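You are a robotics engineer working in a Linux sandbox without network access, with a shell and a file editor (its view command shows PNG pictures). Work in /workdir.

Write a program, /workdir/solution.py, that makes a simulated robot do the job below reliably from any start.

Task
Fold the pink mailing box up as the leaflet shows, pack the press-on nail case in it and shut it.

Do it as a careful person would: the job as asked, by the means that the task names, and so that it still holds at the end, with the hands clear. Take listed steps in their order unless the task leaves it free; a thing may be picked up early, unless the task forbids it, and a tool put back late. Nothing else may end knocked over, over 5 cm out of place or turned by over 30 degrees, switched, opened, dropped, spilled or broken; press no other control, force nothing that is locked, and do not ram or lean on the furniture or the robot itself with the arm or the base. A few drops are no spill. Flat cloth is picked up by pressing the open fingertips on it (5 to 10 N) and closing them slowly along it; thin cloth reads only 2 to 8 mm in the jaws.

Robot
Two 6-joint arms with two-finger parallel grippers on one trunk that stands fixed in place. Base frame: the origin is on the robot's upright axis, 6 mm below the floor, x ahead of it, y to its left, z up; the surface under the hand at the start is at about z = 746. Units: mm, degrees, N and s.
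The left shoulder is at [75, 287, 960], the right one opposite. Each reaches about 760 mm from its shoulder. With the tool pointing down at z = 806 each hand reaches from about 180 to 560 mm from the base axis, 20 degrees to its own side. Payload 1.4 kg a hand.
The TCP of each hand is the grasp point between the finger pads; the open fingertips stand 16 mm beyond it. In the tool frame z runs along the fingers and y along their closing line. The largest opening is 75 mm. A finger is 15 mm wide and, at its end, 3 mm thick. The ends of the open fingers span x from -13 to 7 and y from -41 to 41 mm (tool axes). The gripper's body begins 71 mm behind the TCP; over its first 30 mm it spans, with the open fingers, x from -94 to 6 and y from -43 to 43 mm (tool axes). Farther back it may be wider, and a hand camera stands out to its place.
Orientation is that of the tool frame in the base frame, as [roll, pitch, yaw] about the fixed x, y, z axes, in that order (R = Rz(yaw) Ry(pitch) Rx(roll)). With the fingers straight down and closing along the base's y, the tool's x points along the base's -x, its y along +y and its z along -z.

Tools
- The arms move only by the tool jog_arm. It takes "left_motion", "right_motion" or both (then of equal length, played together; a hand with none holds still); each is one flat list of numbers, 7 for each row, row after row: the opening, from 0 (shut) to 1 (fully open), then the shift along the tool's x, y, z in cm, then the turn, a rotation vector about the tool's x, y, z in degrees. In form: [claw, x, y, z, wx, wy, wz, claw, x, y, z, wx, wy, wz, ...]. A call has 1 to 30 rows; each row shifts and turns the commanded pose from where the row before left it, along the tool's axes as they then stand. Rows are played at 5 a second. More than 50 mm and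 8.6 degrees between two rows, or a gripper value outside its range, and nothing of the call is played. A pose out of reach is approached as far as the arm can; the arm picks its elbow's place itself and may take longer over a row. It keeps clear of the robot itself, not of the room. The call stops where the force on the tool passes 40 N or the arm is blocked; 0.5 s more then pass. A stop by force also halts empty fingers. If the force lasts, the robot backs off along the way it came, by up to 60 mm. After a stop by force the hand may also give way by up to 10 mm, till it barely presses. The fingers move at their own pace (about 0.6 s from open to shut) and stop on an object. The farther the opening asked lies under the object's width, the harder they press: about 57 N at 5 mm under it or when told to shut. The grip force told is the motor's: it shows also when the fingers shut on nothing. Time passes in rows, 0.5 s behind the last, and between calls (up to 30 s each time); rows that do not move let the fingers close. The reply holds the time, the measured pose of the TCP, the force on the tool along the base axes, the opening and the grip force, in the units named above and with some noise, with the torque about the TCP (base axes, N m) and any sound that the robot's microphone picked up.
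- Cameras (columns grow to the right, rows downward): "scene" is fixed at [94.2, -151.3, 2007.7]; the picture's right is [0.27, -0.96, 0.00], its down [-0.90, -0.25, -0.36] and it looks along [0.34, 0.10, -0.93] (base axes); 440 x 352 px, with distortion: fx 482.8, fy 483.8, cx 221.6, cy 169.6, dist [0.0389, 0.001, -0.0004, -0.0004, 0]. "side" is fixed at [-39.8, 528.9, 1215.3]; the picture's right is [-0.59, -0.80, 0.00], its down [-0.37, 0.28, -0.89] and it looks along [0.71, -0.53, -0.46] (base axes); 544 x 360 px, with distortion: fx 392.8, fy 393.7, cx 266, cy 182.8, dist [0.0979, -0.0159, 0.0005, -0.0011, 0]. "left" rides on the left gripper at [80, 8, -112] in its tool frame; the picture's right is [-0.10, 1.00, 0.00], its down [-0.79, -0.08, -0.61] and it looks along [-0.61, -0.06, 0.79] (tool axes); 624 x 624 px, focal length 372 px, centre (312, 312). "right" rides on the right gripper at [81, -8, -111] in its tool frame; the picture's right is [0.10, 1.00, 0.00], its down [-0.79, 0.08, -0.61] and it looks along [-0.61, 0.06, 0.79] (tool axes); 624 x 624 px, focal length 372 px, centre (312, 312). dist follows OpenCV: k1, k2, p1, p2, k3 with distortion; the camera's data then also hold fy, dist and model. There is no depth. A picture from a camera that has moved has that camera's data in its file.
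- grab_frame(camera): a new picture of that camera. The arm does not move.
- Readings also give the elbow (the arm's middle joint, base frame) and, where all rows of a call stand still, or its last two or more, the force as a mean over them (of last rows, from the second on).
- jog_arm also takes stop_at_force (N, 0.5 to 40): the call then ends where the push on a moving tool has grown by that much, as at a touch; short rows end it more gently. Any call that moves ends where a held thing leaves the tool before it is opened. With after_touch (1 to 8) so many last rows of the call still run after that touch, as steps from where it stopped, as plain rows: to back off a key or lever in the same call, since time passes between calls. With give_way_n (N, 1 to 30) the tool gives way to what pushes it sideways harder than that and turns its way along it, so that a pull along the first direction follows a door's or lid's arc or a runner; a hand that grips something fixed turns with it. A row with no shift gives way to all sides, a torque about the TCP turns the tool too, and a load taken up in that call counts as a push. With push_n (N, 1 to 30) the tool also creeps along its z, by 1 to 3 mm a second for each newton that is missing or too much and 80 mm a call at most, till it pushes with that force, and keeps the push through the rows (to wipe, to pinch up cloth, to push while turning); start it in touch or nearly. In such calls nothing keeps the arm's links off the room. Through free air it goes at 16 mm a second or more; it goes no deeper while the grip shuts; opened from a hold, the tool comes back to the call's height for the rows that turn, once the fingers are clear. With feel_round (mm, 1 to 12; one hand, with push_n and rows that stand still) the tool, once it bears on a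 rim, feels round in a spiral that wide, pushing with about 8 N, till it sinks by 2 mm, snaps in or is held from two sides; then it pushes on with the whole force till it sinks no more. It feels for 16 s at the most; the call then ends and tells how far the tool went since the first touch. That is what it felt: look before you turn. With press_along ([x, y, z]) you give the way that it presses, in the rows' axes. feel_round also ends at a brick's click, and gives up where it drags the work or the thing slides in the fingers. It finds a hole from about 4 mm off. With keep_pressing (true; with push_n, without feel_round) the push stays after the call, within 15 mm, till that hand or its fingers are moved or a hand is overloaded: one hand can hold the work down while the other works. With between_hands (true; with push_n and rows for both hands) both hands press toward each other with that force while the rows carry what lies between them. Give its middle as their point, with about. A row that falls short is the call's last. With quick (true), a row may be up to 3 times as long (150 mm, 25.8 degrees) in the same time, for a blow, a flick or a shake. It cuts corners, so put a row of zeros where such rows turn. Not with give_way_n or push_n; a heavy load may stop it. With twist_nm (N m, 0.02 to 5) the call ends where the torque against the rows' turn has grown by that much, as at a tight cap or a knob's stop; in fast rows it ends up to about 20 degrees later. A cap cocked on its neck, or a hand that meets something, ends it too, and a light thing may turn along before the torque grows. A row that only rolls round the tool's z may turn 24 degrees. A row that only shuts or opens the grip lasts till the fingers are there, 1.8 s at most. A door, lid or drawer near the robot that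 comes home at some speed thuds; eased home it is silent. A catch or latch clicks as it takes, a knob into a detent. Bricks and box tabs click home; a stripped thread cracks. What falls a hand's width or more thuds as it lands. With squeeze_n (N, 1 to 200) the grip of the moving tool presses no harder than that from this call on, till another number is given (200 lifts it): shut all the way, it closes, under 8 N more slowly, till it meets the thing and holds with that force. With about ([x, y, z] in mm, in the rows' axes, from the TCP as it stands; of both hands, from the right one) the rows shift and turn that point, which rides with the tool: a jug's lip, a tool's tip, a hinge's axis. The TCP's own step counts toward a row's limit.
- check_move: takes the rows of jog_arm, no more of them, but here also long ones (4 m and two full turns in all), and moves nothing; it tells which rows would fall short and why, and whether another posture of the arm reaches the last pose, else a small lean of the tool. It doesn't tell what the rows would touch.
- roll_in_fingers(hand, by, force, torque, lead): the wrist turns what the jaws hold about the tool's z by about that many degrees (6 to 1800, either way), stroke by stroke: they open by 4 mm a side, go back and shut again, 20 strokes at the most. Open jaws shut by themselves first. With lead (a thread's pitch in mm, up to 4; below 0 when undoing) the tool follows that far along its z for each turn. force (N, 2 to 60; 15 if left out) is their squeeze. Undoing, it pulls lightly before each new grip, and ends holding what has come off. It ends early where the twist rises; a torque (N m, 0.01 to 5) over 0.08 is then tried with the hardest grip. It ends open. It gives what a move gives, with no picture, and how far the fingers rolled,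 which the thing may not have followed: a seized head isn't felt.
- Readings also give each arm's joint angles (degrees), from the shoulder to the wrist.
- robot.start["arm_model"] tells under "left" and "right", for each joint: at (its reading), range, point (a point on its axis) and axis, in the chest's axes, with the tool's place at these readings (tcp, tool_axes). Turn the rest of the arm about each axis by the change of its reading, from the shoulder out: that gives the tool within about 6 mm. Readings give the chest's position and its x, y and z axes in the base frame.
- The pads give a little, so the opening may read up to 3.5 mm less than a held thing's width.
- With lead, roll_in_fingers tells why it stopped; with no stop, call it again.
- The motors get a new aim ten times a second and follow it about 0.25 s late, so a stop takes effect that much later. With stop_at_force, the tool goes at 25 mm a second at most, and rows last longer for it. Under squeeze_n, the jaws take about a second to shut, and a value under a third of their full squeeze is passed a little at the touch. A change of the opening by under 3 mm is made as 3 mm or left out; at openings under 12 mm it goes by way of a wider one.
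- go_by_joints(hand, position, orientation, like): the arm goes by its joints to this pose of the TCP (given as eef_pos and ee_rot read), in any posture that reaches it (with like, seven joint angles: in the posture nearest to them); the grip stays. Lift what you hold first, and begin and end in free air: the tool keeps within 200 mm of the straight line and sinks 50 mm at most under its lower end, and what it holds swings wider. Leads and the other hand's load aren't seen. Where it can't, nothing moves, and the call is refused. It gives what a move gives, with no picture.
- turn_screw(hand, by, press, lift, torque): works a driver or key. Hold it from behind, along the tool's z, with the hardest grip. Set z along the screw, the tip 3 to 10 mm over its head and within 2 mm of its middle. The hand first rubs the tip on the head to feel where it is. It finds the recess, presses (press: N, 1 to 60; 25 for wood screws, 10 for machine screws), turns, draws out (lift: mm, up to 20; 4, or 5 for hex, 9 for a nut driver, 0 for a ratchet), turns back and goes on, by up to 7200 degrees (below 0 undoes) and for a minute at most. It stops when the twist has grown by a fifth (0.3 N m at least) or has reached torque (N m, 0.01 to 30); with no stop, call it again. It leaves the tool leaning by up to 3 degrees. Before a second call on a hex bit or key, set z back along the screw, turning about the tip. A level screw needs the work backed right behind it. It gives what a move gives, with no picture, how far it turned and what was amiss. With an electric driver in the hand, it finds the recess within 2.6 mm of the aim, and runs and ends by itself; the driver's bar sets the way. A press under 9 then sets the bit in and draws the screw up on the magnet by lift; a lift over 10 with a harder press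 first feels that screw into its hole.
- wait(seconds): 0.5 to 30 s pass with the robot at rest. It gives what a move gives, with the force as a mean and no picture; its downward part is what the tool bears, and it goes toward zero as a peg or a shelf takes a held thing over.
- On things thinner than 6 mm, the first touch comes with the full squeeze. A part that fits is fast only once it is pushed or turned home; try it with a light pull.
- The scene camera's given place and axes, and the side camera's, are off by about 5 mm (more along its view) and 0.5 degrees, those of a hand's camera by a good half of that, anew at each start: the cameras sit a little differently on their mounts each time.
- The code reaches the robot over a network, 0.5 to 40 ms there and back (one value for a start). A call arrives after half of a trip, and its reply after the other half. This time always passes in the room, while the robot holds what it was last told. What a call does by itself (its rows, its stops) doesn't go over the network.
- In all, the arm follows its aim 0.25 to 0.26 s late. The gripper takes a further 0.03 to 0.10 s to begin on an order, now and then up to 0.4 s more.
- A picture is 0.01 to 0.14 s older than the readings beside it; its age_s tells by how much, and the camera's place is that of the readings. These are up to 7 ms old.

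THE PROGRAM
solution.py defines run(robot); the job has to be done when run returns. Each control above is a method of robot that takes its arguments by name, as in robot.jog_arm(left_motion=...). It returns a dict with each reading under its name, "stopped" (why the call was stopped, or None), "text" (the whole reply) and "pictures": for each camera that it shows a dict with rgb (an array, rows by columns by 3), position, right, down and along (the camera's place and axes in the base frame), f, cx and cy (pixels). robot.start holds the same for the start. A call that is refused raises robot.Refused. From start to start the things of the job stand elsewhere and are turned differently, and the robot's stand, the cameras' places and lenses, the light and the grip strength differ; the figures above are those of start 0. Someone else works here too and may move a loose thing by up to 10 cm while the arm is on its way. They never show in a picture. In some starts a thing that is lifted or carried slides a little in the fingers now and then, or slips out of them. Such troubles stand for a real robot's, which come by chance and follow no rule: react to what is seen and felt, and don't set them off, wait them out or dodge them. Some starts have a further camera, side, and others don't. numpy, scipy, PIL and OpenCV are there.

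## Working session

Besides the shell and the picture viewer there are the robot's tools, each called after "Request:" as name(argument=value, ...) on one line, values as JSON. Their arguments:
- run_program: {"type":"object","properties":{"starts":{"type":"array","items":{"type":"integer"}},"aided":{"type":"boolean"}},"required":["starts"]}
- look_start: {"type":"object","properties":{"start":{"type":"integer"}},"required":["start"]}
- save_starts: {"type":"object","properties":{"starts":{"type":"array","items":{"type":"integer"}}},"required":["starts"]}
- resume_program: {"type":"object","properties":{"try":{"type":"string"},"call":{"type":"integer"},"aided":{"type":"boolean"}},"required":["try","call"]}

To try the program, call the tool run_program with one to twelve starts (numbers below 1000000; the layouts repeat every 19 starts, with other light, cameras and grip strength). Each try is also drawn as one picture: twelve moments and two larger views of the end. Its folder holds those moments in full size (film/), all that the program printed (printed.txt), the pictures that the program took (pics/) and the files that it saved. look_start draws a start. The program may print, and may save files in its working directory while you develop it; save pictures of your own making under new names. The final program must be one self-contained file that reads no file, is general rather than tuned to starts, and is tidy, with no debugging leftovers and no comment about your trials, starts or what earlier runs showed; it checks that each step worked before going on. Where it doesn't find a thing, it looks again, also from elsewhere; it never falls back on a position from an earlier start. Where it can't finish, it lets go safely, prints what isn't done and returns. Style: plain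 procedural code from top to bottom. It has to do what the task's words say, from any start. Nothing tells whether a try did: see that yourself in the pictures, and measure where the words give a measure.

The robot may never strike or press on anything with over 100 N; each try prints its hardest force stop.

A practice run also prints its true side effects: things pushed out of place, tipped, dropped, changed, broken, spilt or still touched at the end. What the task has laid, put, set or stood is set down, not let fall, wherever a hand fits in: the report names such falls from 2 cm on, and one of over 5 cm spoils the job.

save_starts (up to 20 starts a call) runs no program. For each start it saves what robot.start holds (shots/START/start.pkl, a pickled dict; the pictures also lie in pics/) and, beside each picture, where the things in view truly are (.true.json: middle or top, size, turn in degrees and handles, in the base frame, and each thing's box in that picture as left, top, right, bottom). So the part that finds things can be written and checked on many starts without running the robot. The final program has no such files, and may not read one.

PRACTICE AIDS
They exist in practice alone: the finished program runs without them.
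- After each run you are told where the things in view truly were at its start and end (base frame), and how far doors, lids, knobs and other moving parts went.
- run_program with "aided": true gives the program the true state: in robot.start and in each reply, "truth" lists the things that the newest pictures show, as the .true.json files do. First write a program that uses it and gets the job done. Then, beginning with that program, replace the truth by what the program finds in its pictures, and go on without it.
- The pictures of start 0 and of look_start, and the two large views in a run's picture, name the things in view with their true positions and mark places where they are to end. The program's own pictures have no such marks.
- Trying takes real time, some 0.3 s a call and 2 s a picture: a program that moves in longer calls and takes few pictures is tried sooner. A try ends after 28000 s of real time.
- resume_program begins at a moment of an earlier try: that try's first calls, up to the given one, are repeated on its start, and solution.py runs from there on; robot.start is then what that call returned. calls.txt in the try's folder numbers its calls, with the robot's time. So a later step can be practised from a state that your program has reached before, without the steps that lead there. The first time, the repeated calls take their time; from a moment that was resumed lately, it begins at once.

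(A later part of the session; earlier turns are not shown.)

View /workdir/tmp/all_left.png

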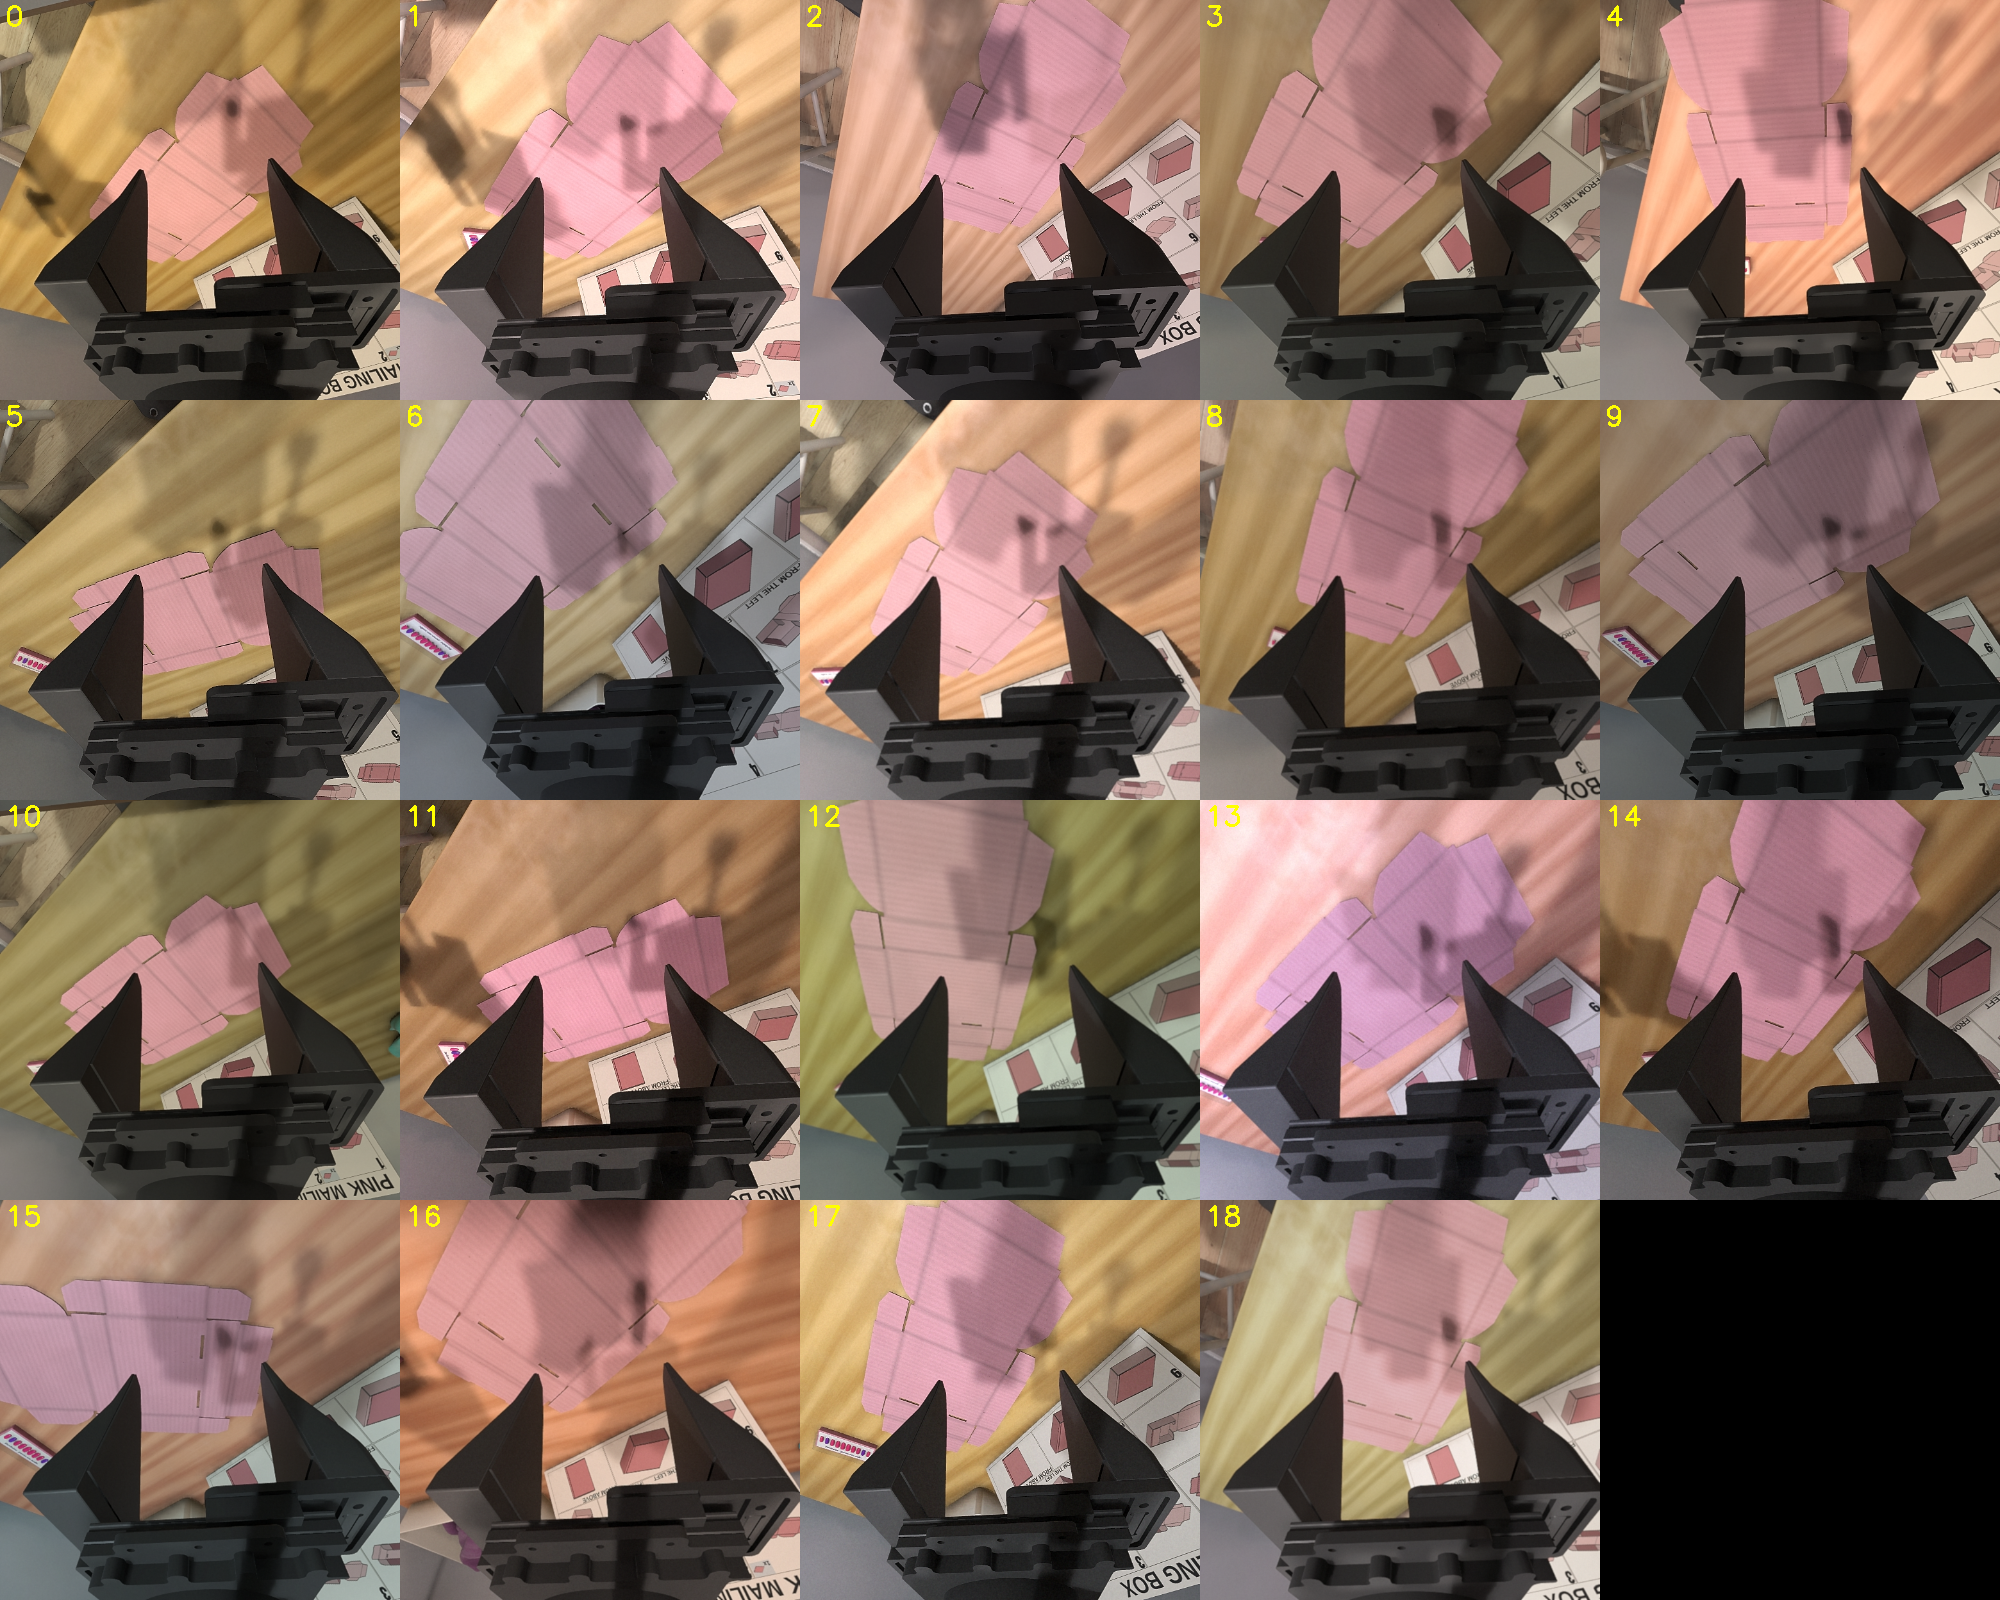

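```bash
cd /workdir; cat > solution.py <<'E'
import numpy as np, os, sys, time, pickle
from scipy.spatial.transform import Rotation as Rot
def pose(r,h): return np.array(r[h+'_eef_pos'],float), Rot.from_euler('xyz',r[h+'_ee_rot'],degrees=True).as_matrix()
def rows(a,b,g,mm=30,deg=7,n=None):
    (p0,R0),(p1,R1)=a,b
    w=Rot.from_matrix(R0.T@R1).as_rotvec()
    n=n or max(1,int(np.ceil(max(np.linalg.norm(p1-p0)/mm,np.degrees(np.linalg.norm(w))/deg))))
    out=[]
    for i in range(n):
        R=R0@Rot.from_rotvec(w*i/n).as_matrix()
        out+=[g,*(R.T@(p1-p0)/n/10),*np.degrees(w/n)]
    return [float(x) for x in out]
def ori(yaw,pitch):
    return Rot.from_euler('z',yaw,degrees=True).as_matrix()@Rot.from_euler('y',-pitch,degrees=True).as_matrix()@np.diag([-1.,1,-1])
def run(robot):
    print(os.getcwd(), os.listdir('.'), __file__, sys.version)
    print([m for m in dir(robot) if not m.startswith('__')])
    r=robot.start
    print(r['truth'])
    h='left'
    cmd=pose(r,h)
    def go(p,R,g=1):
        nonlocal cmd,r
        t=time.time()
        r=robot.jog_arm(left_motion=rows(cmd,(np.array(p,float),R),g))
        cmd=(np.array(p,float),R)
        q,Q=pose(r,h)
        print('cmd',p,'got',q,'rot err',np.degrees(Rot.from_matrix(Q@R.T).as_rotvec()).round(1),r['stopped'],list(r['pictures']),r['time_s'],time.time()-t)
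    go([400,200,1000],ori(45,30))
    print(r['text'])
    print(r.keys())
    go([470,200,960],ori(45,30))
    go([500,260,980],ori(50,35))
    go([480,330,1000],ori(60,35))
    go([560,220,1000],ori(45,35))
    go([520,230,930],ori(50,35))
    r=robot.grab_frame(camera='left')
    print(r['text'],r.keys())
    go([400,100,950],ori(0,0))
    go([430,100,950],ori(0,-15))
    go([430,100,880],ori(0,-15))
    go([430,100,880],ori(0,-15),0)
    r=robot.wait(seconds=1)
    print(r['text'])
    print(robot.check_move(left_motion=[1,0,0,-50,0,0,0]))
E
```

```text
(no output)
```

Request:
run_program(starts=[17], aided=true)

```text
start 17: the program ran to its end; ended at 16 s after 13 calls; force stops 0; side effects: none; picture: runs/002_start17/film.png
truly, at the start (base frame, mm): pink mailing box middle [476.0, 105.0, 739.0], turned 59.0 degrees; press-on nail case middle [604.0, -135.0, 749.0], turned 54.0 degrees; pink mailing box inside top [474.0, 106.0, 741.0], turned 59.0 degrees; pink mailing box lid middle [325.0, 196.0, 739.0], turned to 0.0 degrees (shut 90.0, open 0.0); pink mailing box right lid wing middle [373.0, 281.0, 739.0], turned to 0.0 degrees (shut 90.0, open 0.0); pink mailing box lid flap middle [255.0, 238.0, 739.0], turned to 0.0 degrees (shut 90.0, open 0.0); pink mailing box back wall middle [398.0, 152.0, 739.0], turned to -0.0 degrees (shut 90.0, open 0.0); pink mailing box left lid wing middle [272.0, 113.0, 739.0], turned to 0.0 degrees (shut 90.0, open 0.0); pink mailing box right back ear middle [454.0, 244.0, 739.0], turned to 0.0 degrees (shut 90.0, open 0.0); pink mailing box left back ear middle [343.0, 59.0, 739.0], turned to 0.0 degrees (shut 90.0, open 0.0); pink mailing box right side middle [531.0, 198.0, 739.0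], turned to 0.0 degrees (shut 90.0, open 0.0); pink mailing box left side middle [420.0, 12.0, 739.0], turned to 0.0 degrees (shut 90.0, open 0.0); leaflet middle [620.0, 360.0, 870.0], turned -41.0 degrees; pink mailing box front wall middle [553.0, 58.0, 739.0], turned to -0.0 degrees (shut 90.0, open 0.0); pink mailing box right front ear middle [611.0, 149.0, 739.0], turned to -0.0 degrees (shut 90.0, open 0.0); pink mailing box wall top middle [575.0, 45.0, 739.0], turned to -0.0 degrees (shut 90.0, open 0.0)
truly, at the end (base frame, mm): pink mailing box middle [476.0, 105.0, 739.0], turned 59.0 degrees; press-on nail case middle [604.0, -135.0, 749.0], turned 54.0 degrees; pink mailing box inside top [474.0, 106.0, 741.0], turned 59.0 degrees; pink mailing box back wall middle [398.0, 152.0, 739.0], turned to -0.0 degrees (shut 90.0, open 0.0); pink mailing box left side middle [420.0, 12.0, 739.0], turned to 0.0 degrees (shut 90.0, open 0.0); pink mailing box left back ear middle [343.0, 59.0, 739.0], turned to 0.0 degrees (shut 90.0, open 0.0); pink mailing box lid middle [325.0, 196.0, 739.0], turned to 0.0 degrees (shut 90.0, open 0.0); pink mailing box front wall middle [553.0, 58.0, 739.0], turned to -0.0 degrees (shut 90.0, open 0.0); pink mailing box right side middle [531.0, 198.0, 739.0], turned to 0.0 degrees (shut 90.0, open 0.0); pink mailing box right back ear middle [454.0, 244.0, 739.0], turned to 0.0 degrees (shut 90.0, open 0.0); pink mailing box left lid wing middle [272.0, 113.0, 739.0], turned to 0.0 degrees (shut 90.0, open 0.0); pink mailing box left front ear middle [499.0, -35.0, 739.0], turned to -0.0 degrees (shut 90.0, open 0.0); pink mailing box wall top middle [575.0, 45.0, 739.0], turned to -0.0 degrees (shut 90.0, open 0.0);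 pink mailing box inner wall middle [596.0, 33.0, 739.0], turned to 0.0 degrees (shut 90.0, open 0.0); pink mailing box right lid wing middle [373.0, 281.0, 739.0], turned to 0.0 degrees (shut 90.0, open 0.0); pink mailing box right front ear middle [611.0, 149.0, 739.0], turned to -0.0 degrees (shut 90.0, open 0.0)
truly, parts that move: pink mailing box lid turns from 90 (shut) to 0 (open) degrees: 0 at the start, 0 to 0 on the way, 0 at the end; pink mailing box right lid wing turns from 90 (shut) to 0 (open) degrees: 0 at the start, 0 to 0 on the way, 0 at the end; pink mailing box lid flap turns from 90 (shut) to 0 (open) degrees: 0 at the start, 0 to 0 on the way, 0 at the end; pink mailing box back wall turns from 90 (shut) to 0 (open) degrees: -0 at the start, -0 to -0 on the way, -0 at the end; pink mailing box left lid wing turns from 90 (shut) to 0 (open) degrees: 0 at the start, 0 to 0 on the way, 0 at the end; pink mailing box right back ear turns from 90 (shut) to 0 (open) degrees: 0 at the start, 0 to 0 on the way, 0 at the end; pink mailing box left back ear turns from 90 (shut) to 0 (open) degrees: 0 at the start, 0 to 0 on the way, 0 at the end; pink mailing box right side turns from 90 (shut) to 0 (open) degrees: 0 at the start, 0 to 0 on the way, 0 at the end
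 12.0, 739.0], 'moves': 'turns', 'axis': [-0.86, 0.52, 0.0], 'pivot': [431.0, 31.0, 739.0], 'now': 0.0, 'shut_open': [90.0, 0.0]}, {'name': 'pink mailing box left back ear', 'centre': [343.0, 59.0, 739.0], 'handles': [[332.0, 76.0, 739.0]], 'moves': 'turns', 'axis': [0.52, 0.86, 0.0], 'pivot': [363.0, 46.0, 739.0], 'now': 0.0, 'shut_open': [90.0, 0.0]}, {'name': 'pink mailing box lid', 'centre': [325.0, 196.0, 739.0], 'moves': 'turns', 'axis': [0.52, 0.86, 0.0], 'pivot': [379.0, 163.0, 739.0], 'now': 0.0, 'shut_open': [90.0, 0.0]}, {'name': 'pink mailing box front wall', 'centre': [553.0, 58.0, 739.0], 'moves': 'turns', 'axis': [-0.52, -0.86, 0.0], 'pivot': [535.0, 69.0, 739.0], 'now': -0.0, 'shut_open': [90.0, 0.0]}, {'name': 'pink mailing box right side', 'centre': [531.0, 198.0, 739.0], 'moves': 'turns', 'axis': [0.86, -0.52, 0.0], 'pivot': [520.0, 179.0, 739.0], 'now': 0.0, 'shut_open': [90.0, 0.0]}, {'name': 'pink mailing box right back ear', 'centre': [454.0, 244.0, 739.0], 'handles': [[436.0, 250.0, 739.0]], 'moves': 'turns', 'axis': [0.52, 0.86, 0.0], 'pivot': [475.0, 232.0, 739.0], 'now': 0.0, 'shut_open': [90.0, 0.0]}, {'name': 'pink mailing box left lid wing', 'centre': [272.0, 113.0, 739.0], 'handles': [[258.0, 109.0, 739.0]], 'moves': 'turns', 'axis': [-0.86, 0.52, 0.0], 'pivot': [282.0, 126.0, 739.0], 'now': 0.0, 'shut_open': [90.0, 0.0]}, {'name': 'pink mailing box left front ear', 'centre': [499.0, -35.0, 739.0], 'handles': [[522.0, -39.0, 739.0]], 'moves': 'turns', 'axis': [-0.52, -0.86, 0.0], 'pivot': [476.0, -22.0, 739.0], 'now': -0.0, 'shut_open': [90.0, 0.0]}, {'name': 'pink mailing box wall top', 'centre': [575.0, 45.0, 739.0], 'moves': 'turns', 'axis': [-0.52, -0.86, 0.0], 'pivot': [572.0, 47.0, 739.0], 'now': -0.0, 'shut_open': [90.0, 0.0]}, {'name':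 'pink mailing box inner wall', 'centre': [596.0, 33.0, 739.0], 'handles': [[607.0, 26.0, 739.0]], 'moves': 'turns', 'axis': [-0.52, -0.86, 0.0], 'pivot': [577.0, 44.0, 739.0], 'now': 0.0, 'shut_open': [90.0, 0.0]}, {'name': 'pink mailing box right lid wing', 'centre': [373.0, 281.0, 739.0], 'handles': [[370.0, 296.0, 739.0]], 'moves': 'turns', 'axis': [0.86, -0.52, 0.0], 'pivot': [367.0, 266.0, 739.0], 'now': 0.0, 'shut_open': [90.0, 0.0]}, {'name': 'pink mailing box right front ear', 'centre': [611.0, 149.0, 739.0], 'handles': [[626.0, 135.0, 739.0]], 'moves': 'turns', 'axis': [-0.52, -0.86, 0.0], 'pivot': [588.0, 164.0, 739.0], 'now': -0.0, 'shut_open': [90.0, 0.0]}], 'pictures': {}}
```

```bash
cd /workdir; ls -R runs | head -80; cut -c1-700 runs/002_start17/printed.txt; cat runs/002_start17/calls.txt | cut -c1-200
```

```text
runs:
002_start17

runs/002_start17:
calls.txt
film
film.png
pics
printed.txt
solution.py

runs/002_start17/film:
00_0s.png
01_0s.png
02_6s.png
03_6s.png
04_6s.png
05_6s.png
06_11s.png
07_11s.png
08_11s.png
09_11s.png
10_16s.png
11_16s.png

runs/002_start17/pics:
000_left.json
000_left.png
000_right.json
000_right.png
000_scene.json
000_scene.png
000_side.json
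000_side.png
008_left.json
008_left.png
/workdir/runs/002_start17 ['.link', 'solution.py', 'printed.txt', 'pics'] solution.py 3.13.15 (main, Aug  5 2026, 12:25:43) [GCC 15.3.0]
['Refused', '_answer', '_n', 'start']
[{'name': 'pink mailing box', 'centre': [476.0, 105.0, 739.0], 'size': [173.0, 138.0, 3.0], 'yaw': 59.0, 'tilt': 0, 'foot_top_z': [738.0, 741.0]}, {'name': 'press-on nail case', 'centre': [604.0, -135.0, 749.0], 'size': [112.0, 54.0, 22.0], 'yaw': 54.0, 'tilt': 0, 'foot_top_z': [738.0, 760.0]}, {'name': 'pink mailing box inside', 'top': [474.0, 106.0, 741.0], 'size': [146.0, 101.0], 'yaw': 59.0}, {'name': 'pink mailing box lid', 'centre': [325.0, 196.0, 739.0], 'moves': 'turns', 'axis': [0.52, 0.86, 0.0], 'pivot': [379.0, 163.0, 739.0], 'now': 0.0, 'shut_open': [90.0, 0.0]}, {'name': 'pink mailing box right lid wing', 'centre': [373.0, 281.0, 739.0], 'handles': [[370.0, 296.0, 739.0]], 'move
cmd [400, 200, 1000] got [396.7 202.7 999. ] rot err [-0.2  0.6 -0.2] None [] 2.1 1.405921220779419
time_s: 2.1
left_eef_pos: [396.7, 202.7, 999.0]
left_ee_rot: [179.7, 29.4, -135.3]
left_wrist_force: [-0.4, 0.7, -0.7]
left_torque: [0.01, -0.01, -0.04]
left_gripper_width: 74.9
left_gripper_force: 0.0
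left_joint angles: [22.8, 9.9, 0.0, 89.8, 68.4, 117.1, 64.6]
left_elbow: [120.0, 275.1, 1220.0]
right_eef_pos: [346.6, -499.0, 951.6]
right_ee_rot: [-179.1, 0.3, 179.8]
right_wrist_force: [-0.5, 0.2, 0.5]
right_torque: [0.01, -0.02, 0.01]
right_gripper_width: 74.9
right_gripper_force: 0.1
right_joint angles: [-30.8, 24.8, 0.0, 80.7, 73.8, 90.6, -30.6]
right_elbow: [171.9, -367.0, 1200.0]
left joints allow a turn about the tool's z of: [190.0, -50.0]
chest position: [-0.1, 0.0, 960.0]
chest axes: [[1.0, 0.0, 0.0], [0.0, 1.0, 0.0], [0.0, 0.0, 1.0]]
dict_keys(['stopped', 'text', 'time_s', 'left_eef_pos', 'left_ee_rot', 'left_wrist_force', 'left_torque', 'left_gripper_width', 'left_gripper_force', 'left_joint angles', 'left_elbow', 'right_eef_pos', 'right_ee_rot', 'right_wrist_force', 'right_torque', 'right_gripper_width', 'right_gripper_force', 'right_joint angles', 'right_elbow', "left joints allow a turn about the tool's z of", 'chest position', 'chest axes', 'truth', 'pictures'])
cmd [470, 200, 960] got [464.9 199.  962.5] rot err [ 0.1 -0.   0.1] None [] 3.3 0.7568264007568359
cmd [500, 260, 980] got [492.1 255.9 977.8] rot err [-0.5  0.5  0.2] None [] 4.4 0.7752161026000977
cmd [480, 330, 1000] got [480.5 327.4 997. ] rot err [-0.1  0.2 -0.6] None [] 5.5 0.8011548519134521
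cmd [560, 220, 1000] got [ 561.2  221.5 1003.7] rot err [ 0.  -0.7  0.6] None [] 7.3 1.401287317276001
cmd [520, 230, 930] got [520.  229.2 924.1] rot err [ 0.1  1.1 -0.2] None [] 8.5 0.740126371383667
taken dict_keys(['stopped', 'text', 'taken', 'truth', 'pictures'])
cmd [400, 100, 950] got [399.6 102.5 948.8] rot err [ 0.1 -0.6  0.9] None [] 10.8 1.4998269081115723
cmd [430, 100, 950] got [406.8 100.7 949.1] rot err [ -0.  -11.5  -0. ] None [] 11.8 0.7720420360565186
cmd [430, 100, 880] got [423.7  98.4 884.9] rot err [ -0.2 -11.8   0. ] None [] 12.9 0.7665271759033203
cmd [430, 100, 880] got [422.7  99.1 881. ] rot err [ -0.1 -11.5   0. ] None [] 14.0 0.7028958797454834
time_s: 15.5
left_eef_pos: [422.7, 99.1, 881.0]
left_ee_rot: [-179.9, -3.5, -180.0]
left_wrist_force: [0.5, 0.2, 0.3]
left_mean force: [0.7, -0.62, 0.67]
left_torque: [0.0, 0.0, 0.04]
left_gripper_width: 0.0
left_gripper_force: 43.3
left_joint angles: [25.7, 47.5, 0.0, 60.8, 74.7, 88.4, 25.7]
left_elbow: [254.1, 207.1, 1138.1]
right_eef_pos: [346.6, -499.0, 951.6]
right_ee_rot: [-179.1, 0.3, 179.8]
right_wrist_force: [0.7, 0.0, 0.0]
right_mean force: [-0.07, -0.09, -0.18]
right_torque: [-0.01, -0.03, 0.02]
right_gripper_width: 74.9
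right_gripper_force: 0.0
right_joint angles: [-30.8, 24.8, 0.0, 80.7, 73.8, 90.6, -30.6]
right_elbow: [171.9, -367.0, 1200.0]
chest position: [-0.1, 0.0, 960.0]
chest axes: [[1.0, 0.0, 0.0], [0.0, 1.0, 0.0], [0.0, 0.0, 1.0]]
{'stopped': None, 'text': 'left hand would fall short: row 1 (row 1: joint 4 at its end (1 is at the shoulder); short by 448.0 mm and 0.0 degrees; no clear posture reaches the last pose from here)', 'left hand would fall short': 'row 1 (row 1: joint 4 at its end (1 is at the shoulder); short by 448.0 mm and 0.0 degrees; no clear posture reaches the last pose from here)', 'truth': [{'name': 'pink mailing box', 'centre': [476.0, 105.0, 739.0], 'size': [173.0, 138.0, 3.0], 'yaw': 59.0, 'tilt': 0, 'foot_top_z': [738.0, 741.0]}, {'name': 'press-on nail case', 'centre': [604.0, -135.0, 749.0], 'size': [112.0, 54.0, 22.0], 'yaw': 54.0, 'tilt': 0, 'foot_top_z': [738.0, 760.0]}, {'name': 'pink mailin
1 2.1 s jog_arm
2 3.3 s jog_arm
3 4.4 s jog_arm
4 5.5 s jog_arm
5 7.3 s jog_arm
6 8.5 s jog_arm
7 8.5 s grab_frame
8 10.8 s jog_arm
9 11.8 s jog_arm
10 12.9 s jog_arm
11 14.0 s jog_arm
12 15.5 s wait
13 15.5 s check_move
```

View /workdir/runs/002_start17/film.png

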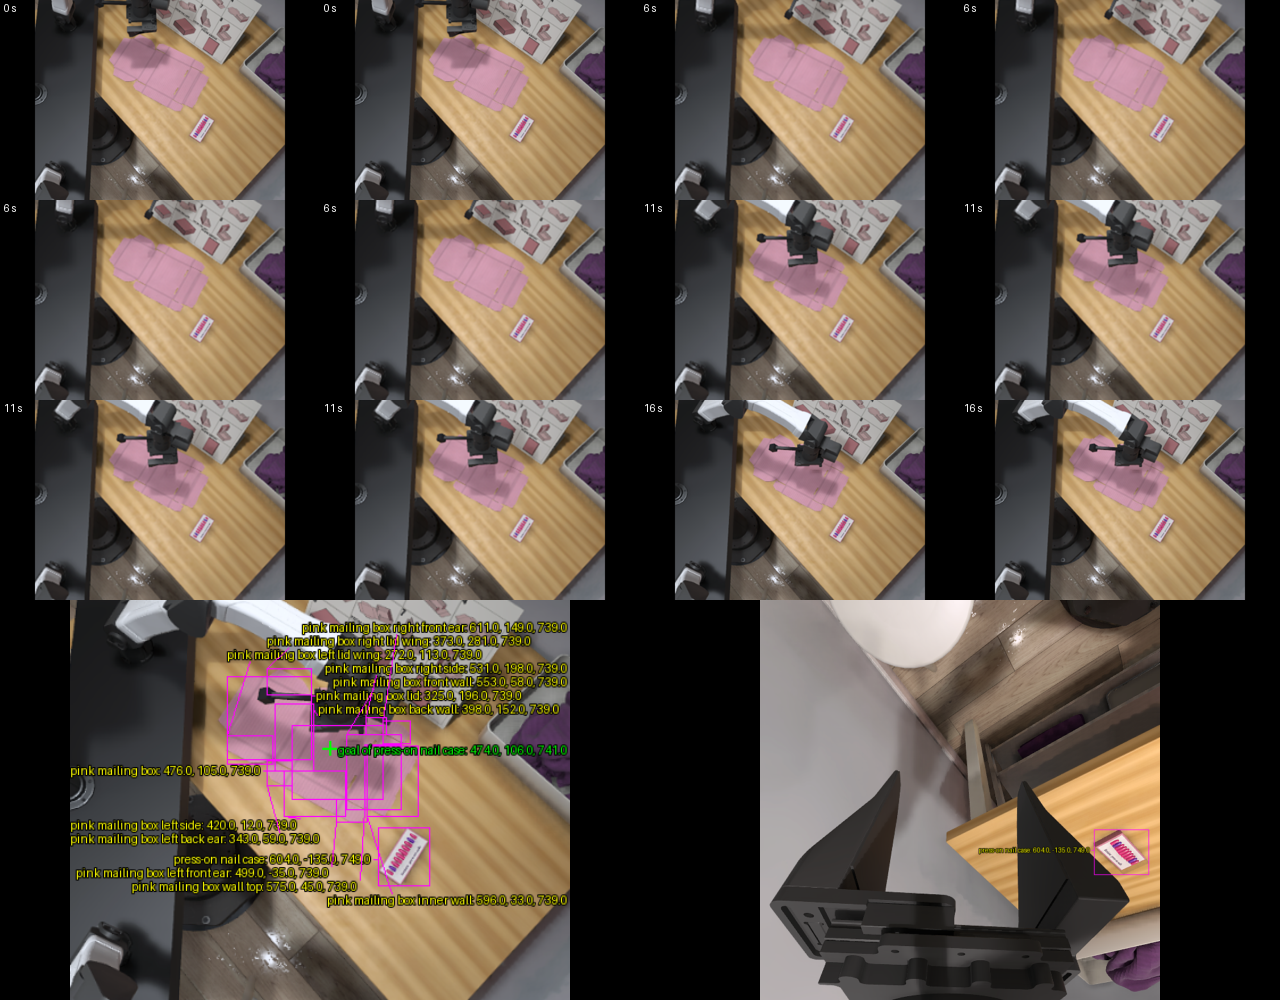

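View /workdir/runs/002_start17/pics/008_left.png

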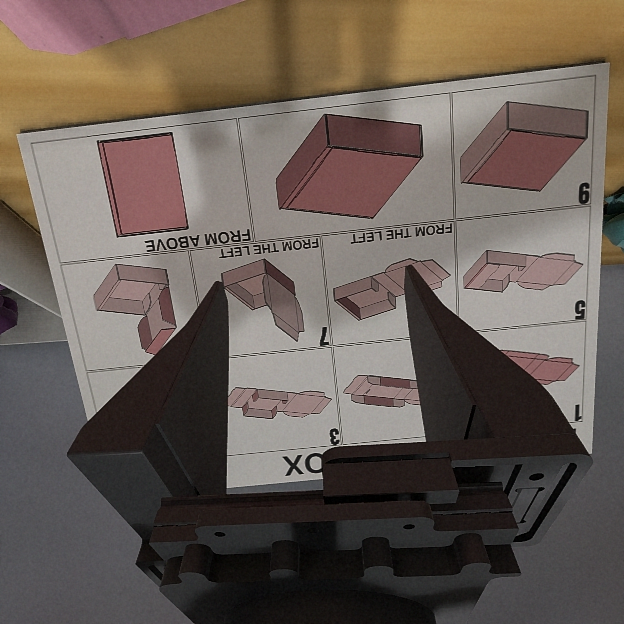

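```bash
cd /workdir; cat > kin.py <<'E'
import numpy as np, pickle
from scipy.spatial.transform import Rotation as Rot
from scipy.optimize import least_squares
M=pickle.load(open('/workdir/shots/0/start.pkl','rb'))['arm_model']
def rot(ax,a):
    x,y,z=ax; K=np.array([[0,-z,y],[z,0,-x],[-y,x,0]])
    return np.eye(3)+np.sin(a)*K+(1-np.cos(a))*K@K
J=[0,1,3,4,5,6]
def fk(h,q,full=False):
    m=M[h]; R=np.eye(3); t=np.zeros(3); pts=[];axs=[]
    for j,a in zip(J,q):
        ax=np.array(m['axis'][j]); ax=ax/np.linalg.norm(ax); p=np.array(m['point'][j])
        pts.append(R@p+t+[0,0,960]); axs.append(R@ax)
        Q=rot(ax,np.radians(a-m['at'][j]))
        t=t+R@(p-Q@p); R=R@Q
    T=np.array(m['tool_axes']).T
    P=R@np.array(m['tcp'])+t+[0,0,960]
    if full: return P,R@T,np.array(pts),np.array(axs)
    return P,R@T
LO=np.array([M['left']['range'][j][0] for j in J]); HI=np.array([M['left']['range'][j][1] for j in J])
def ik(h,p,R,q0=None,it=60):
    if q0 is None:
        s=1 if h=='left' else -1
        az=np.degrees(np.arctan2(p[1]-300*s,p[0]-60))
        q0=np.array([-s*az,40,70,60,90,0.])
    q=np.array(q0,float)
    for i in range(it):
        P,Q,pts,axs=fk(h,q,True)
        e=np.r_[p-P,200*Rot.from_matrix(R@Q.T).as_rotvec()]
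        if np.linalg.norm(e)<0.05: break
        Jm=np.vstack([np.cross(axs,P-pts).T,200*axs.T])
        d=np.degrees(np.linalg.solve(Jm.T@Jm+25*np.eye(6),Jm.T@e))
        d*=min(1,25/np.abs(d).max())
        q=np.clip(q+d,LO,HI)
    return q,np.linalg.norm(e)
if __name__=='__main__':
    print(fk('left',[22.8, 9.9,  89.8, 68.4, 117.1, 64.6])[0],[396.7, 202.7, 999.0])
    print(fk('left',[25.7, 47.5, 60.8, 74.7, 88.4, 25.7])[0],[422.7, 99.1, 881.0])
    print(fk('right',[-30.8, 24.8,  80.7, 73.8, 90.6, -30.6])[0],[346.6, -499.0, 951.6])
    np.set_printoptions(precision=2,suppress=True)
    for h in M:
        for x in fk(h,[0,0,90,0,90,0],True): print(x)
E
python3 kin.py
cat > solution.py <<'E'
import numpy as np, os, sys, time, pickle
sys.path.insert(0,'/workdir')
from scipy.spatial.transform import Rotation as Rot
import kin
def pose(r,h): return np.array(r[h+'_eef_pos'],float), Rot.from_euler('xyz',r[h+'_ee_rot'],degrees=True).as_matrix()
def rows(a,b,g,mm=30,deg=7,n=None):
    (p0,R0),(p1,R1)=a,b
    w=Rot.from_matrix(R0.T@R1).as_rotvec()
    n=n or max(1,int(np.ceil(max(np.linalg.norm(p1-p0)/mm,np.degrees(np.linalg.norm(w))/deg))))
    out=[]
    for i in range(n):
        R=R0@Rot.from_rotvec(w*i/n).as_matrix()
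        out+=[g,*(R.T@(p1-p0)/n/10),*np.degrees(w/n)]
    return [float(x) for x in out]
def ori(yaw,pitch):
    return Rot.from_euler('z',yaw,degrees=True).as_matrix()@Rot.from_euler('y',-pitch,degrees=True).as_matrix()@np.diag([-1.,1,-1])
def run(robot):
    r=robot.start
    h='left'
    cmd=pose(r,h)
    def go(p,R,g=1):
        nonlocal cmd,r
        r=robot.jog_arm(left_motion=rows(cmd,(np.array(p,float),R),g))
        cmd=(np.array(p,float),R)
        q,Q=pose(r,h)
        print('cmd',np.round(p),'got',q,'rot err',np.degrees(Rot.from_matrix(Q@R.T).as_rotvec()).round(1),r['stopped'],r['left_joint angles'])
        robot.grab_frame(camera='left')
    C=np.array([620,360,870.]); n=np.array([.656,.755,0]); rt=np.array([.755,-.656,0]); up=n*np.sin(.47)+np.array([0,0,np.cos(.47)])
    C=C-n*28
    go([420,200,1000],ori(49,40))
    for v,us in ((70,[-150,-50,50,150]),(-10,[150,50,-50,-150]),(-95,[-150,0,130])):
        for u in us:
            R=ori(49,45 if v>-50 else 35)
            T=C+rt*u+up*v
            p=T-R@np.array([80,8,-112])-R@np.array([-.32,-.03,.947])*205
            go(p,R)
    go([400,100,950],ori(0,0))
    go([400,100,900],ori(0,0))
    go([480,60,860],ori(-30,0))
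    go([540,40,830],ori(-30,0))
    go([540,120,830],ori(-30,0))
    go([430,200,860],ori(-30,0))
    go([360,220,860],ori(-30,0))
    go([360,120,860],ori(-30,0))
E
```

```text
[396.47157889 202.35435882 999.12418506] [396.7, 202.7, 999.0]
[422.74564625  99.13598184 881.13351549] [422.7, 99.1, 881.0]
[ 346.42649626 -498.90130135  951.43576655] [346.6, -499.0, 951.6]
[ 565.2   300.03 1240.02]
[[ 0.  0.  1.]
 [ 0.  1. -0.]
 [-1.  0.  0.]]
[[  60.    300.    919.1 ]
 [  80.    299.92  960.  ]
 [  79.99  299.96 1224.05]
 [ 324.96  299.98 1283.98]
 [ 398.94  299.97 1323.52]
 [ 434.26  300.03 1284.01]]
[[ 0.  0. -1.]
 [ 0.  1.  0.]
 [ 0.  1.  0.]
 [ 0.  1. -0.]
 [-0.  0.  1.]
 [-1.  0. -0.]]
[ 565.3  -300.02 1239.95]
[[-0. -0.  1.]
 [ 0.  1.  0.]
 [-1.  0. -0.]]
[[  60.   -300.    919.1 ]
 [  79.99 -299.94  960.  ]
 [  79.99 -300.   1223.95]
 [ 324.98 -299.99 1283.95]
 [ 398.96 -300.01 1323.53]
 [ 434.28 -300.04 1284.  ]]
[[ 0.  0.  1.]
 [-0.  1.  0.]
 [-0.  1.  0.]
 [-0.  1. -0.]
 [ 0.  0. -1.]
 [ 1.  0. -0.]]
```

Request:
run_program(starts=[17])

```text
start 17: the program ran to its end; ended at 29 s after 40 calls; force stops 0; side effects: none; picture: runs/003_start17/film.png
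truly, at the start (base frame, mm): pink mailing box middle [476.0, 105.0, 739.0], turned 59.0 degrees; press-on nail case middle [604.0, -135.0, 749.0], turned 54.0 degrees; pink mailing box inside top [474.0, 106.0, 741.0], turned 59.0 degrees; pink mailing box lid middle [325.0, 196.0, 739.0], turned to 0.0 degrees (shut 90.0, open 0.0); pink mailing box right lid wing middle [373.0, 281.0, 739.0], turned to 0.0 degrees (shut 90.0, open 0.0); pink mailing box lid flap middle [255.0, 238.0, 739.0], turned to 0.0 degrees (shut 90.0, open 0.0); pink mailing box back wall middle [398.0, 152.0, 739.0], turned to -0.0 degrees (shut 90.0, open 0.0); pink mailing box left lid wing middle [272.0, 113.0, 739.0], turned to 0.0 degrees (shut 90.0, open 0.0); pink mailing box right back ear middle [454.0, 244.0, 739.0], turned to 0.0 degrees (shut 90.0, open 0.0); pink mailing box left back ear middle [343.0, 59.0, 739.0], turned to 0.0 degrees (shut 90.0, open 0.0); pink mailing box right side middle [531.0, 198.0, 739.0], turned to 0.0 degrees (shut 90.0, open 0.0); pink mailing box left side middle [420.0, 12.0, 739.0], turned to 0.0 degrees (shut 90.0, open 0.0); leaflet middle [620.0, 360.0, 870.0], turned -41.0 degrees; pink mailing box front wall middle [553.0, 58.0, 739.0], turned to -0.0 degrees (shut 90.0, open 0.0); pink mailing box right front ear middle [611.0, 149.0, 739.0], turned to -0.0 degrees (shut 90.0, open 0.0); pink mailing box wall top middle [575.0, 45.0, 739.0], turned to -0.0 degrees (shut 90.0, open 0.0)
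truly, at the end (base frame, mm): pink mailing box middle [476.0, 105.0, 739.0], turned 59.0 degrees; press-on nail case middle [604.0, -135.0, 749.0], turned 54.0 degrees; pink mailing box inside top [474.0, 106.0, 741.0], turned 59.0 degrees; pink mailing box lid flap middle [255.0, 238.0, 739.0], turned to 0.0 degrees (shut 90.0, open 0.0); pink mailing box lid middle [325.0, 196.0, 739.0], turned to 0.0 degrees (shut 90.0, open 0.0); pink mailing box left lid wing middle [272.0, 113.0, 739.0], turned to 0.0 degrees (shut 90.0, open 0.0); pink mailing box right lid wing middle [373.0, 281.0, 739.0], turned to 0.0 degrees (shut 90.0, open 0.0); pink mailing box back wall middle [398.0, 152.0, 739.0], turned to -0.0 degrees (shut 90.0, open 0.0); pink mailing box left back ear middle [343.0, 59.0, 739.0], turned to 0.0 degrees (shut 90.0, open 0.0); pink mailing box right back ear middle [454.0, 244.0, 739.0], turned to 0.0 degrees (shut 90.0, open 0.0); pink mailing box left side middle [420.0, 12.0, 739.0], turned to 0.0 degrees (shut 90.0, open 0.0); pink mailing box right side middle [531.0, 198.0, 739.0], turned to 0.0 degrees (shut 90.0, open 0.0); pink mailing box front wall middle [553.0, 58.0, 739.0], turned to -0.0 degrees (shut 90.0, open 0.0); pink mailing box left front ear middle [499.0, -35.0, 739.0], turned to -0.0 degrees (shut 90.0, open 0.0); pink mailing box wall top middle [575.0, 45.0, 739.0], turned to -0.0 degrees (shut 90.0, open 0.0); pink mailing box right front ear middle [611.0, 149.0, 739.0], turned to -0.0 degrees (shut 90.0, open 0.0)
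truly, parts that move: pink mailing box lid turns from 90 (shut) to 0 (open) degrees: 0 at the start, 0 to 0 on the way, 0 at the end; pink mailing box right lid wing turns from 90 (shut) to 0 (open) degrees: 0 at the start, 0 to 0 on the way, 0 at the end; pink mailing box lid flap turns from 90 (shut) to 0 (open) degrees: 0 at the start, 0 to 0 on the way, 0 at the end; pink mailing box back wall turns from 90 (shut) to 0 (open) degrees: -0 at the start, -0 to -0 on the way, -0 at the end; pink mailing box left lid wing turns from 90 (shut) to 0 (open) degrees: 0 at the start, 0 to 0 on the way, 0 at the end; pink mailing box right back ear turns from 90 (shut) to 0 (open) degrees: 0 at the start, 0 to 0 on the way, 0 at the end; pink mailing box left back ear turns from 90 (shut) to 0 (open) degrees: 0 at the start, 0 to 0 on the way, 0 at the end; pink mailing box right side turns from 90 (shut) to 0 (open) degrees: 0 at the start, 0 to 0 on the way, 0 at the end
cmd [ 420  200 1000] got [417.9 201.9 999.6] rot err [-0.3  0.4 -0.3] None [26.1, 12.8, 0.0, 88.5, 66.6, 127.9, 70.7]
cmd [ 479.  424. 1001.] got [473.8 421.9 999.5] rot err [-0.1  0.6  0.1] None [-9.0, 10.2, 0.0, 96.1, 36.9, 117.0, 30.8]
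cmd [ 555.  358. 1001.] got [ 551.8  358.9 1002. ] rot err [-0.1 -0.3  0. ] None [0.8, 27.6, 0.0, 71.9, 47.4, 122.5, 39.9]
cmd [ 630.  293. 1001.] got [ 617.5  302.2 1003.5] rot err [-0.2 -0.3  0. ] None [7.2, 58.0, 0.0, 18.3, 74.4, 125.9, 46.6]
cmd [ 706.  227. 1001.] got [ 617.6  301.2 1005.4] rot err [-0.2 -0.6  0. ] None [7.2, 59.3, 0.0, 15.2, 76.0, 125.9, 46.7]
cmd [682. 200. 929.] got [598.2 271.9 928.1] rot err [-0.2 -0.1 -0.1] None [10.9, 44.3, 0.0, 60.7, 48.2, 127.4, 50.6]
cmd [606. 265. 929.] got [522.4 336.6 923.3] rot err [0.3 0.3 0.2] None [4.1, 23.8, 0.0, 95.1, 30.6, 124.7, 43.4]
cmd [531. 331. 929.] got [446.1 404.  927. ] rot err [0.1 0.3 0.2] None [-6.6, 7.0, 0.0, 116.8, 20.1, 118.7, 32.9]
cmd [455. 396. 929.] got [372.7 468.3 926.4] rot err [-0.1  0.3  0.1] None [-21.9, -5.9, 0.0, 130.9, 13.7, 108.9, 20.0]
cmd [438. 377. 861.] got [355.7 450.6 863.2] rot err [ 0.8 -0.4 -0.1] None [-22.0, 0.9, 0.0, 136.0, 10.3, 105.6, 22.2]
cmd [552. 279. 861.] got [465.3 351.5 860.9] rot err [-0.  -0.5 -0.2] None [-1.1, 20.1, 0.0, 111.8, 22.4, 115.0, 42.0]
cmd [650. 193. 861.] got [561.7 265.8 863.2] rot err [-0.2 -0.4 -0.2] None [9.6, 42.3, 0.0, 75.7, 41.5, 119.1, 53.2]
cmd [400 100 950] got [318.5 173.4 945.2] rot err [ 0.3 -0.4  0.7] None [22.9, 12.4, 0.0, 98.7, 68.7, 90.4, 23.6]
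cmd [400 100 900] got [318.7 172.3 902.7] rot err [ 0.  -1.   0.5] None [23.0, 13.8, 0.0, 106.7, 58.6, 90.4, 23.5]
cmd [480  60 860] got [394.4 135.  860.3] rot err [ 0.1 -0.6  0.7] None [26.7, 35.5, 0.0, 85.3, 58.6, 90.3, -2.6]
cmd [540  40 830] got [454.5 112.2 832.6] rot err [ 0.  -0.7  0.2] None [26.0, 52.7, 0.0, 61.7, 65.0, 90.4, -3.8]
cmd [540 120 830] got [454.1 191.9 825.8] rot err [0.6 0.4 0.3] None [16.9, 46.9, 0.0, 74.1, 59.5, 90.5, -12.8]
cmd [430 200 860] got [345.7 271.2 857.1] rot err [0.7 0.4 0.2] None [9.2, 18.7, 0.0, 111.7, 50.1, 90.6, -20.6]
cmd [360 220 860] got [275.8 293.7 857.6] rot err [0.6 0.3 0.3] None [6.7, 4.0, 0.0, 129.6, 46.7, 90.6, -23.1]
cmd [360 120 860] got [274.9 195.  858.6] rot err [ 0.1 -0.4  0.1] None [26.8, 8.8, 0.0, 123.7, 47.1, 90.3, -3.1]
```

```bash
cd /workdir; cat > mont.py <<'E'
import sys,cv2,numpy as np,glob,os
# mont.py out cols scale files...
def mont(files,out,cols=3,scale=1.0,rot=False,crop=None,label=True):
    ims=[]
    for f in files:
        im=cv2.imread(f) if isinstance(f,str) else f.copy()
        if crop: im=im[crop[1]:crop[3],crop[0]:crop[2]]
        if rot: im=im[::-1,::-1].copy()
        im=cv2.resize(im,None,fx=scale,fy=scale,interpolation=cv2.INTER_CUBIC if scale>1 else cv2.INTER_AREA)
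        if label and isinstance(f,str): cv2.putText(im,os.path.basename(f)[:-4],(3,14),0,0.5,(0,255,255),1)
        ims.append(im)
    H=max(i.shape[0] for i in ims); W=max(i.shape[1] for i in ims)
    ims=[np.pad(i,((0,H-i.shape[0]),(0,W-i.shape[1]),(0,0))) for i in ims]
    while len(ims)%cols: ims.append(np.zeros_like(ims[0]))
    cv2.imwrite(out,np.vstack([np.hstack(ims[i:i+cols]) for i in range(0,len(ims),cols)]))
if __name__=='__main__':
    mont(sys.argv[4:],sys.argv[1],int(sys.argv[2]),float(sys.argv[3]))
E
python3 -c "
from mont import *
f=sorted(glob.glob('runs/003_start17/pics/*_left.png'))
print(f)
mont([f[i] for i in (2,3,4,6,7,12)],'tmp/a.png',3,1,True)
mont(f[13:21],'tmp/b.png',4,.8,True)
"
```

```text
['runs/003_start17/pics/000_left.png', 'runs/003_start17/pics/002_left.png', 'runs/003_start17/pics/004_left.png', 'runs/003_start17/pics/007_left.png', 'runs/003_start17/pics/009_left.png', 'runs/003_start17/pics/011_left.png', 'runs/003_start17/pics/013_left.png', 'runs/003_start17/pics/015_left.png', 'runs/003_start17/pics/018_left.png', 'runs/003_start17/pics/020_left.png', 'runs/003_start17/pics/022_left.png', 'runs/003_start17/pics/024_left.png', 'runs/003_start17/pics/027_left.png', 'runs/003_start17/pics/029_left.png', 'runs/003_start17/pics/031_left.png', 'runs/003_start17/pics/034_left.png', 'runs/003_start17/pics/036_left.png', 'runs/003_start17/pics/038_left.png', 'runs/003_start17/pics/040_left.png', 'runs/003_start17/pics/042_left.png', 'runs/003_start17/pics/045_left.png']
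```

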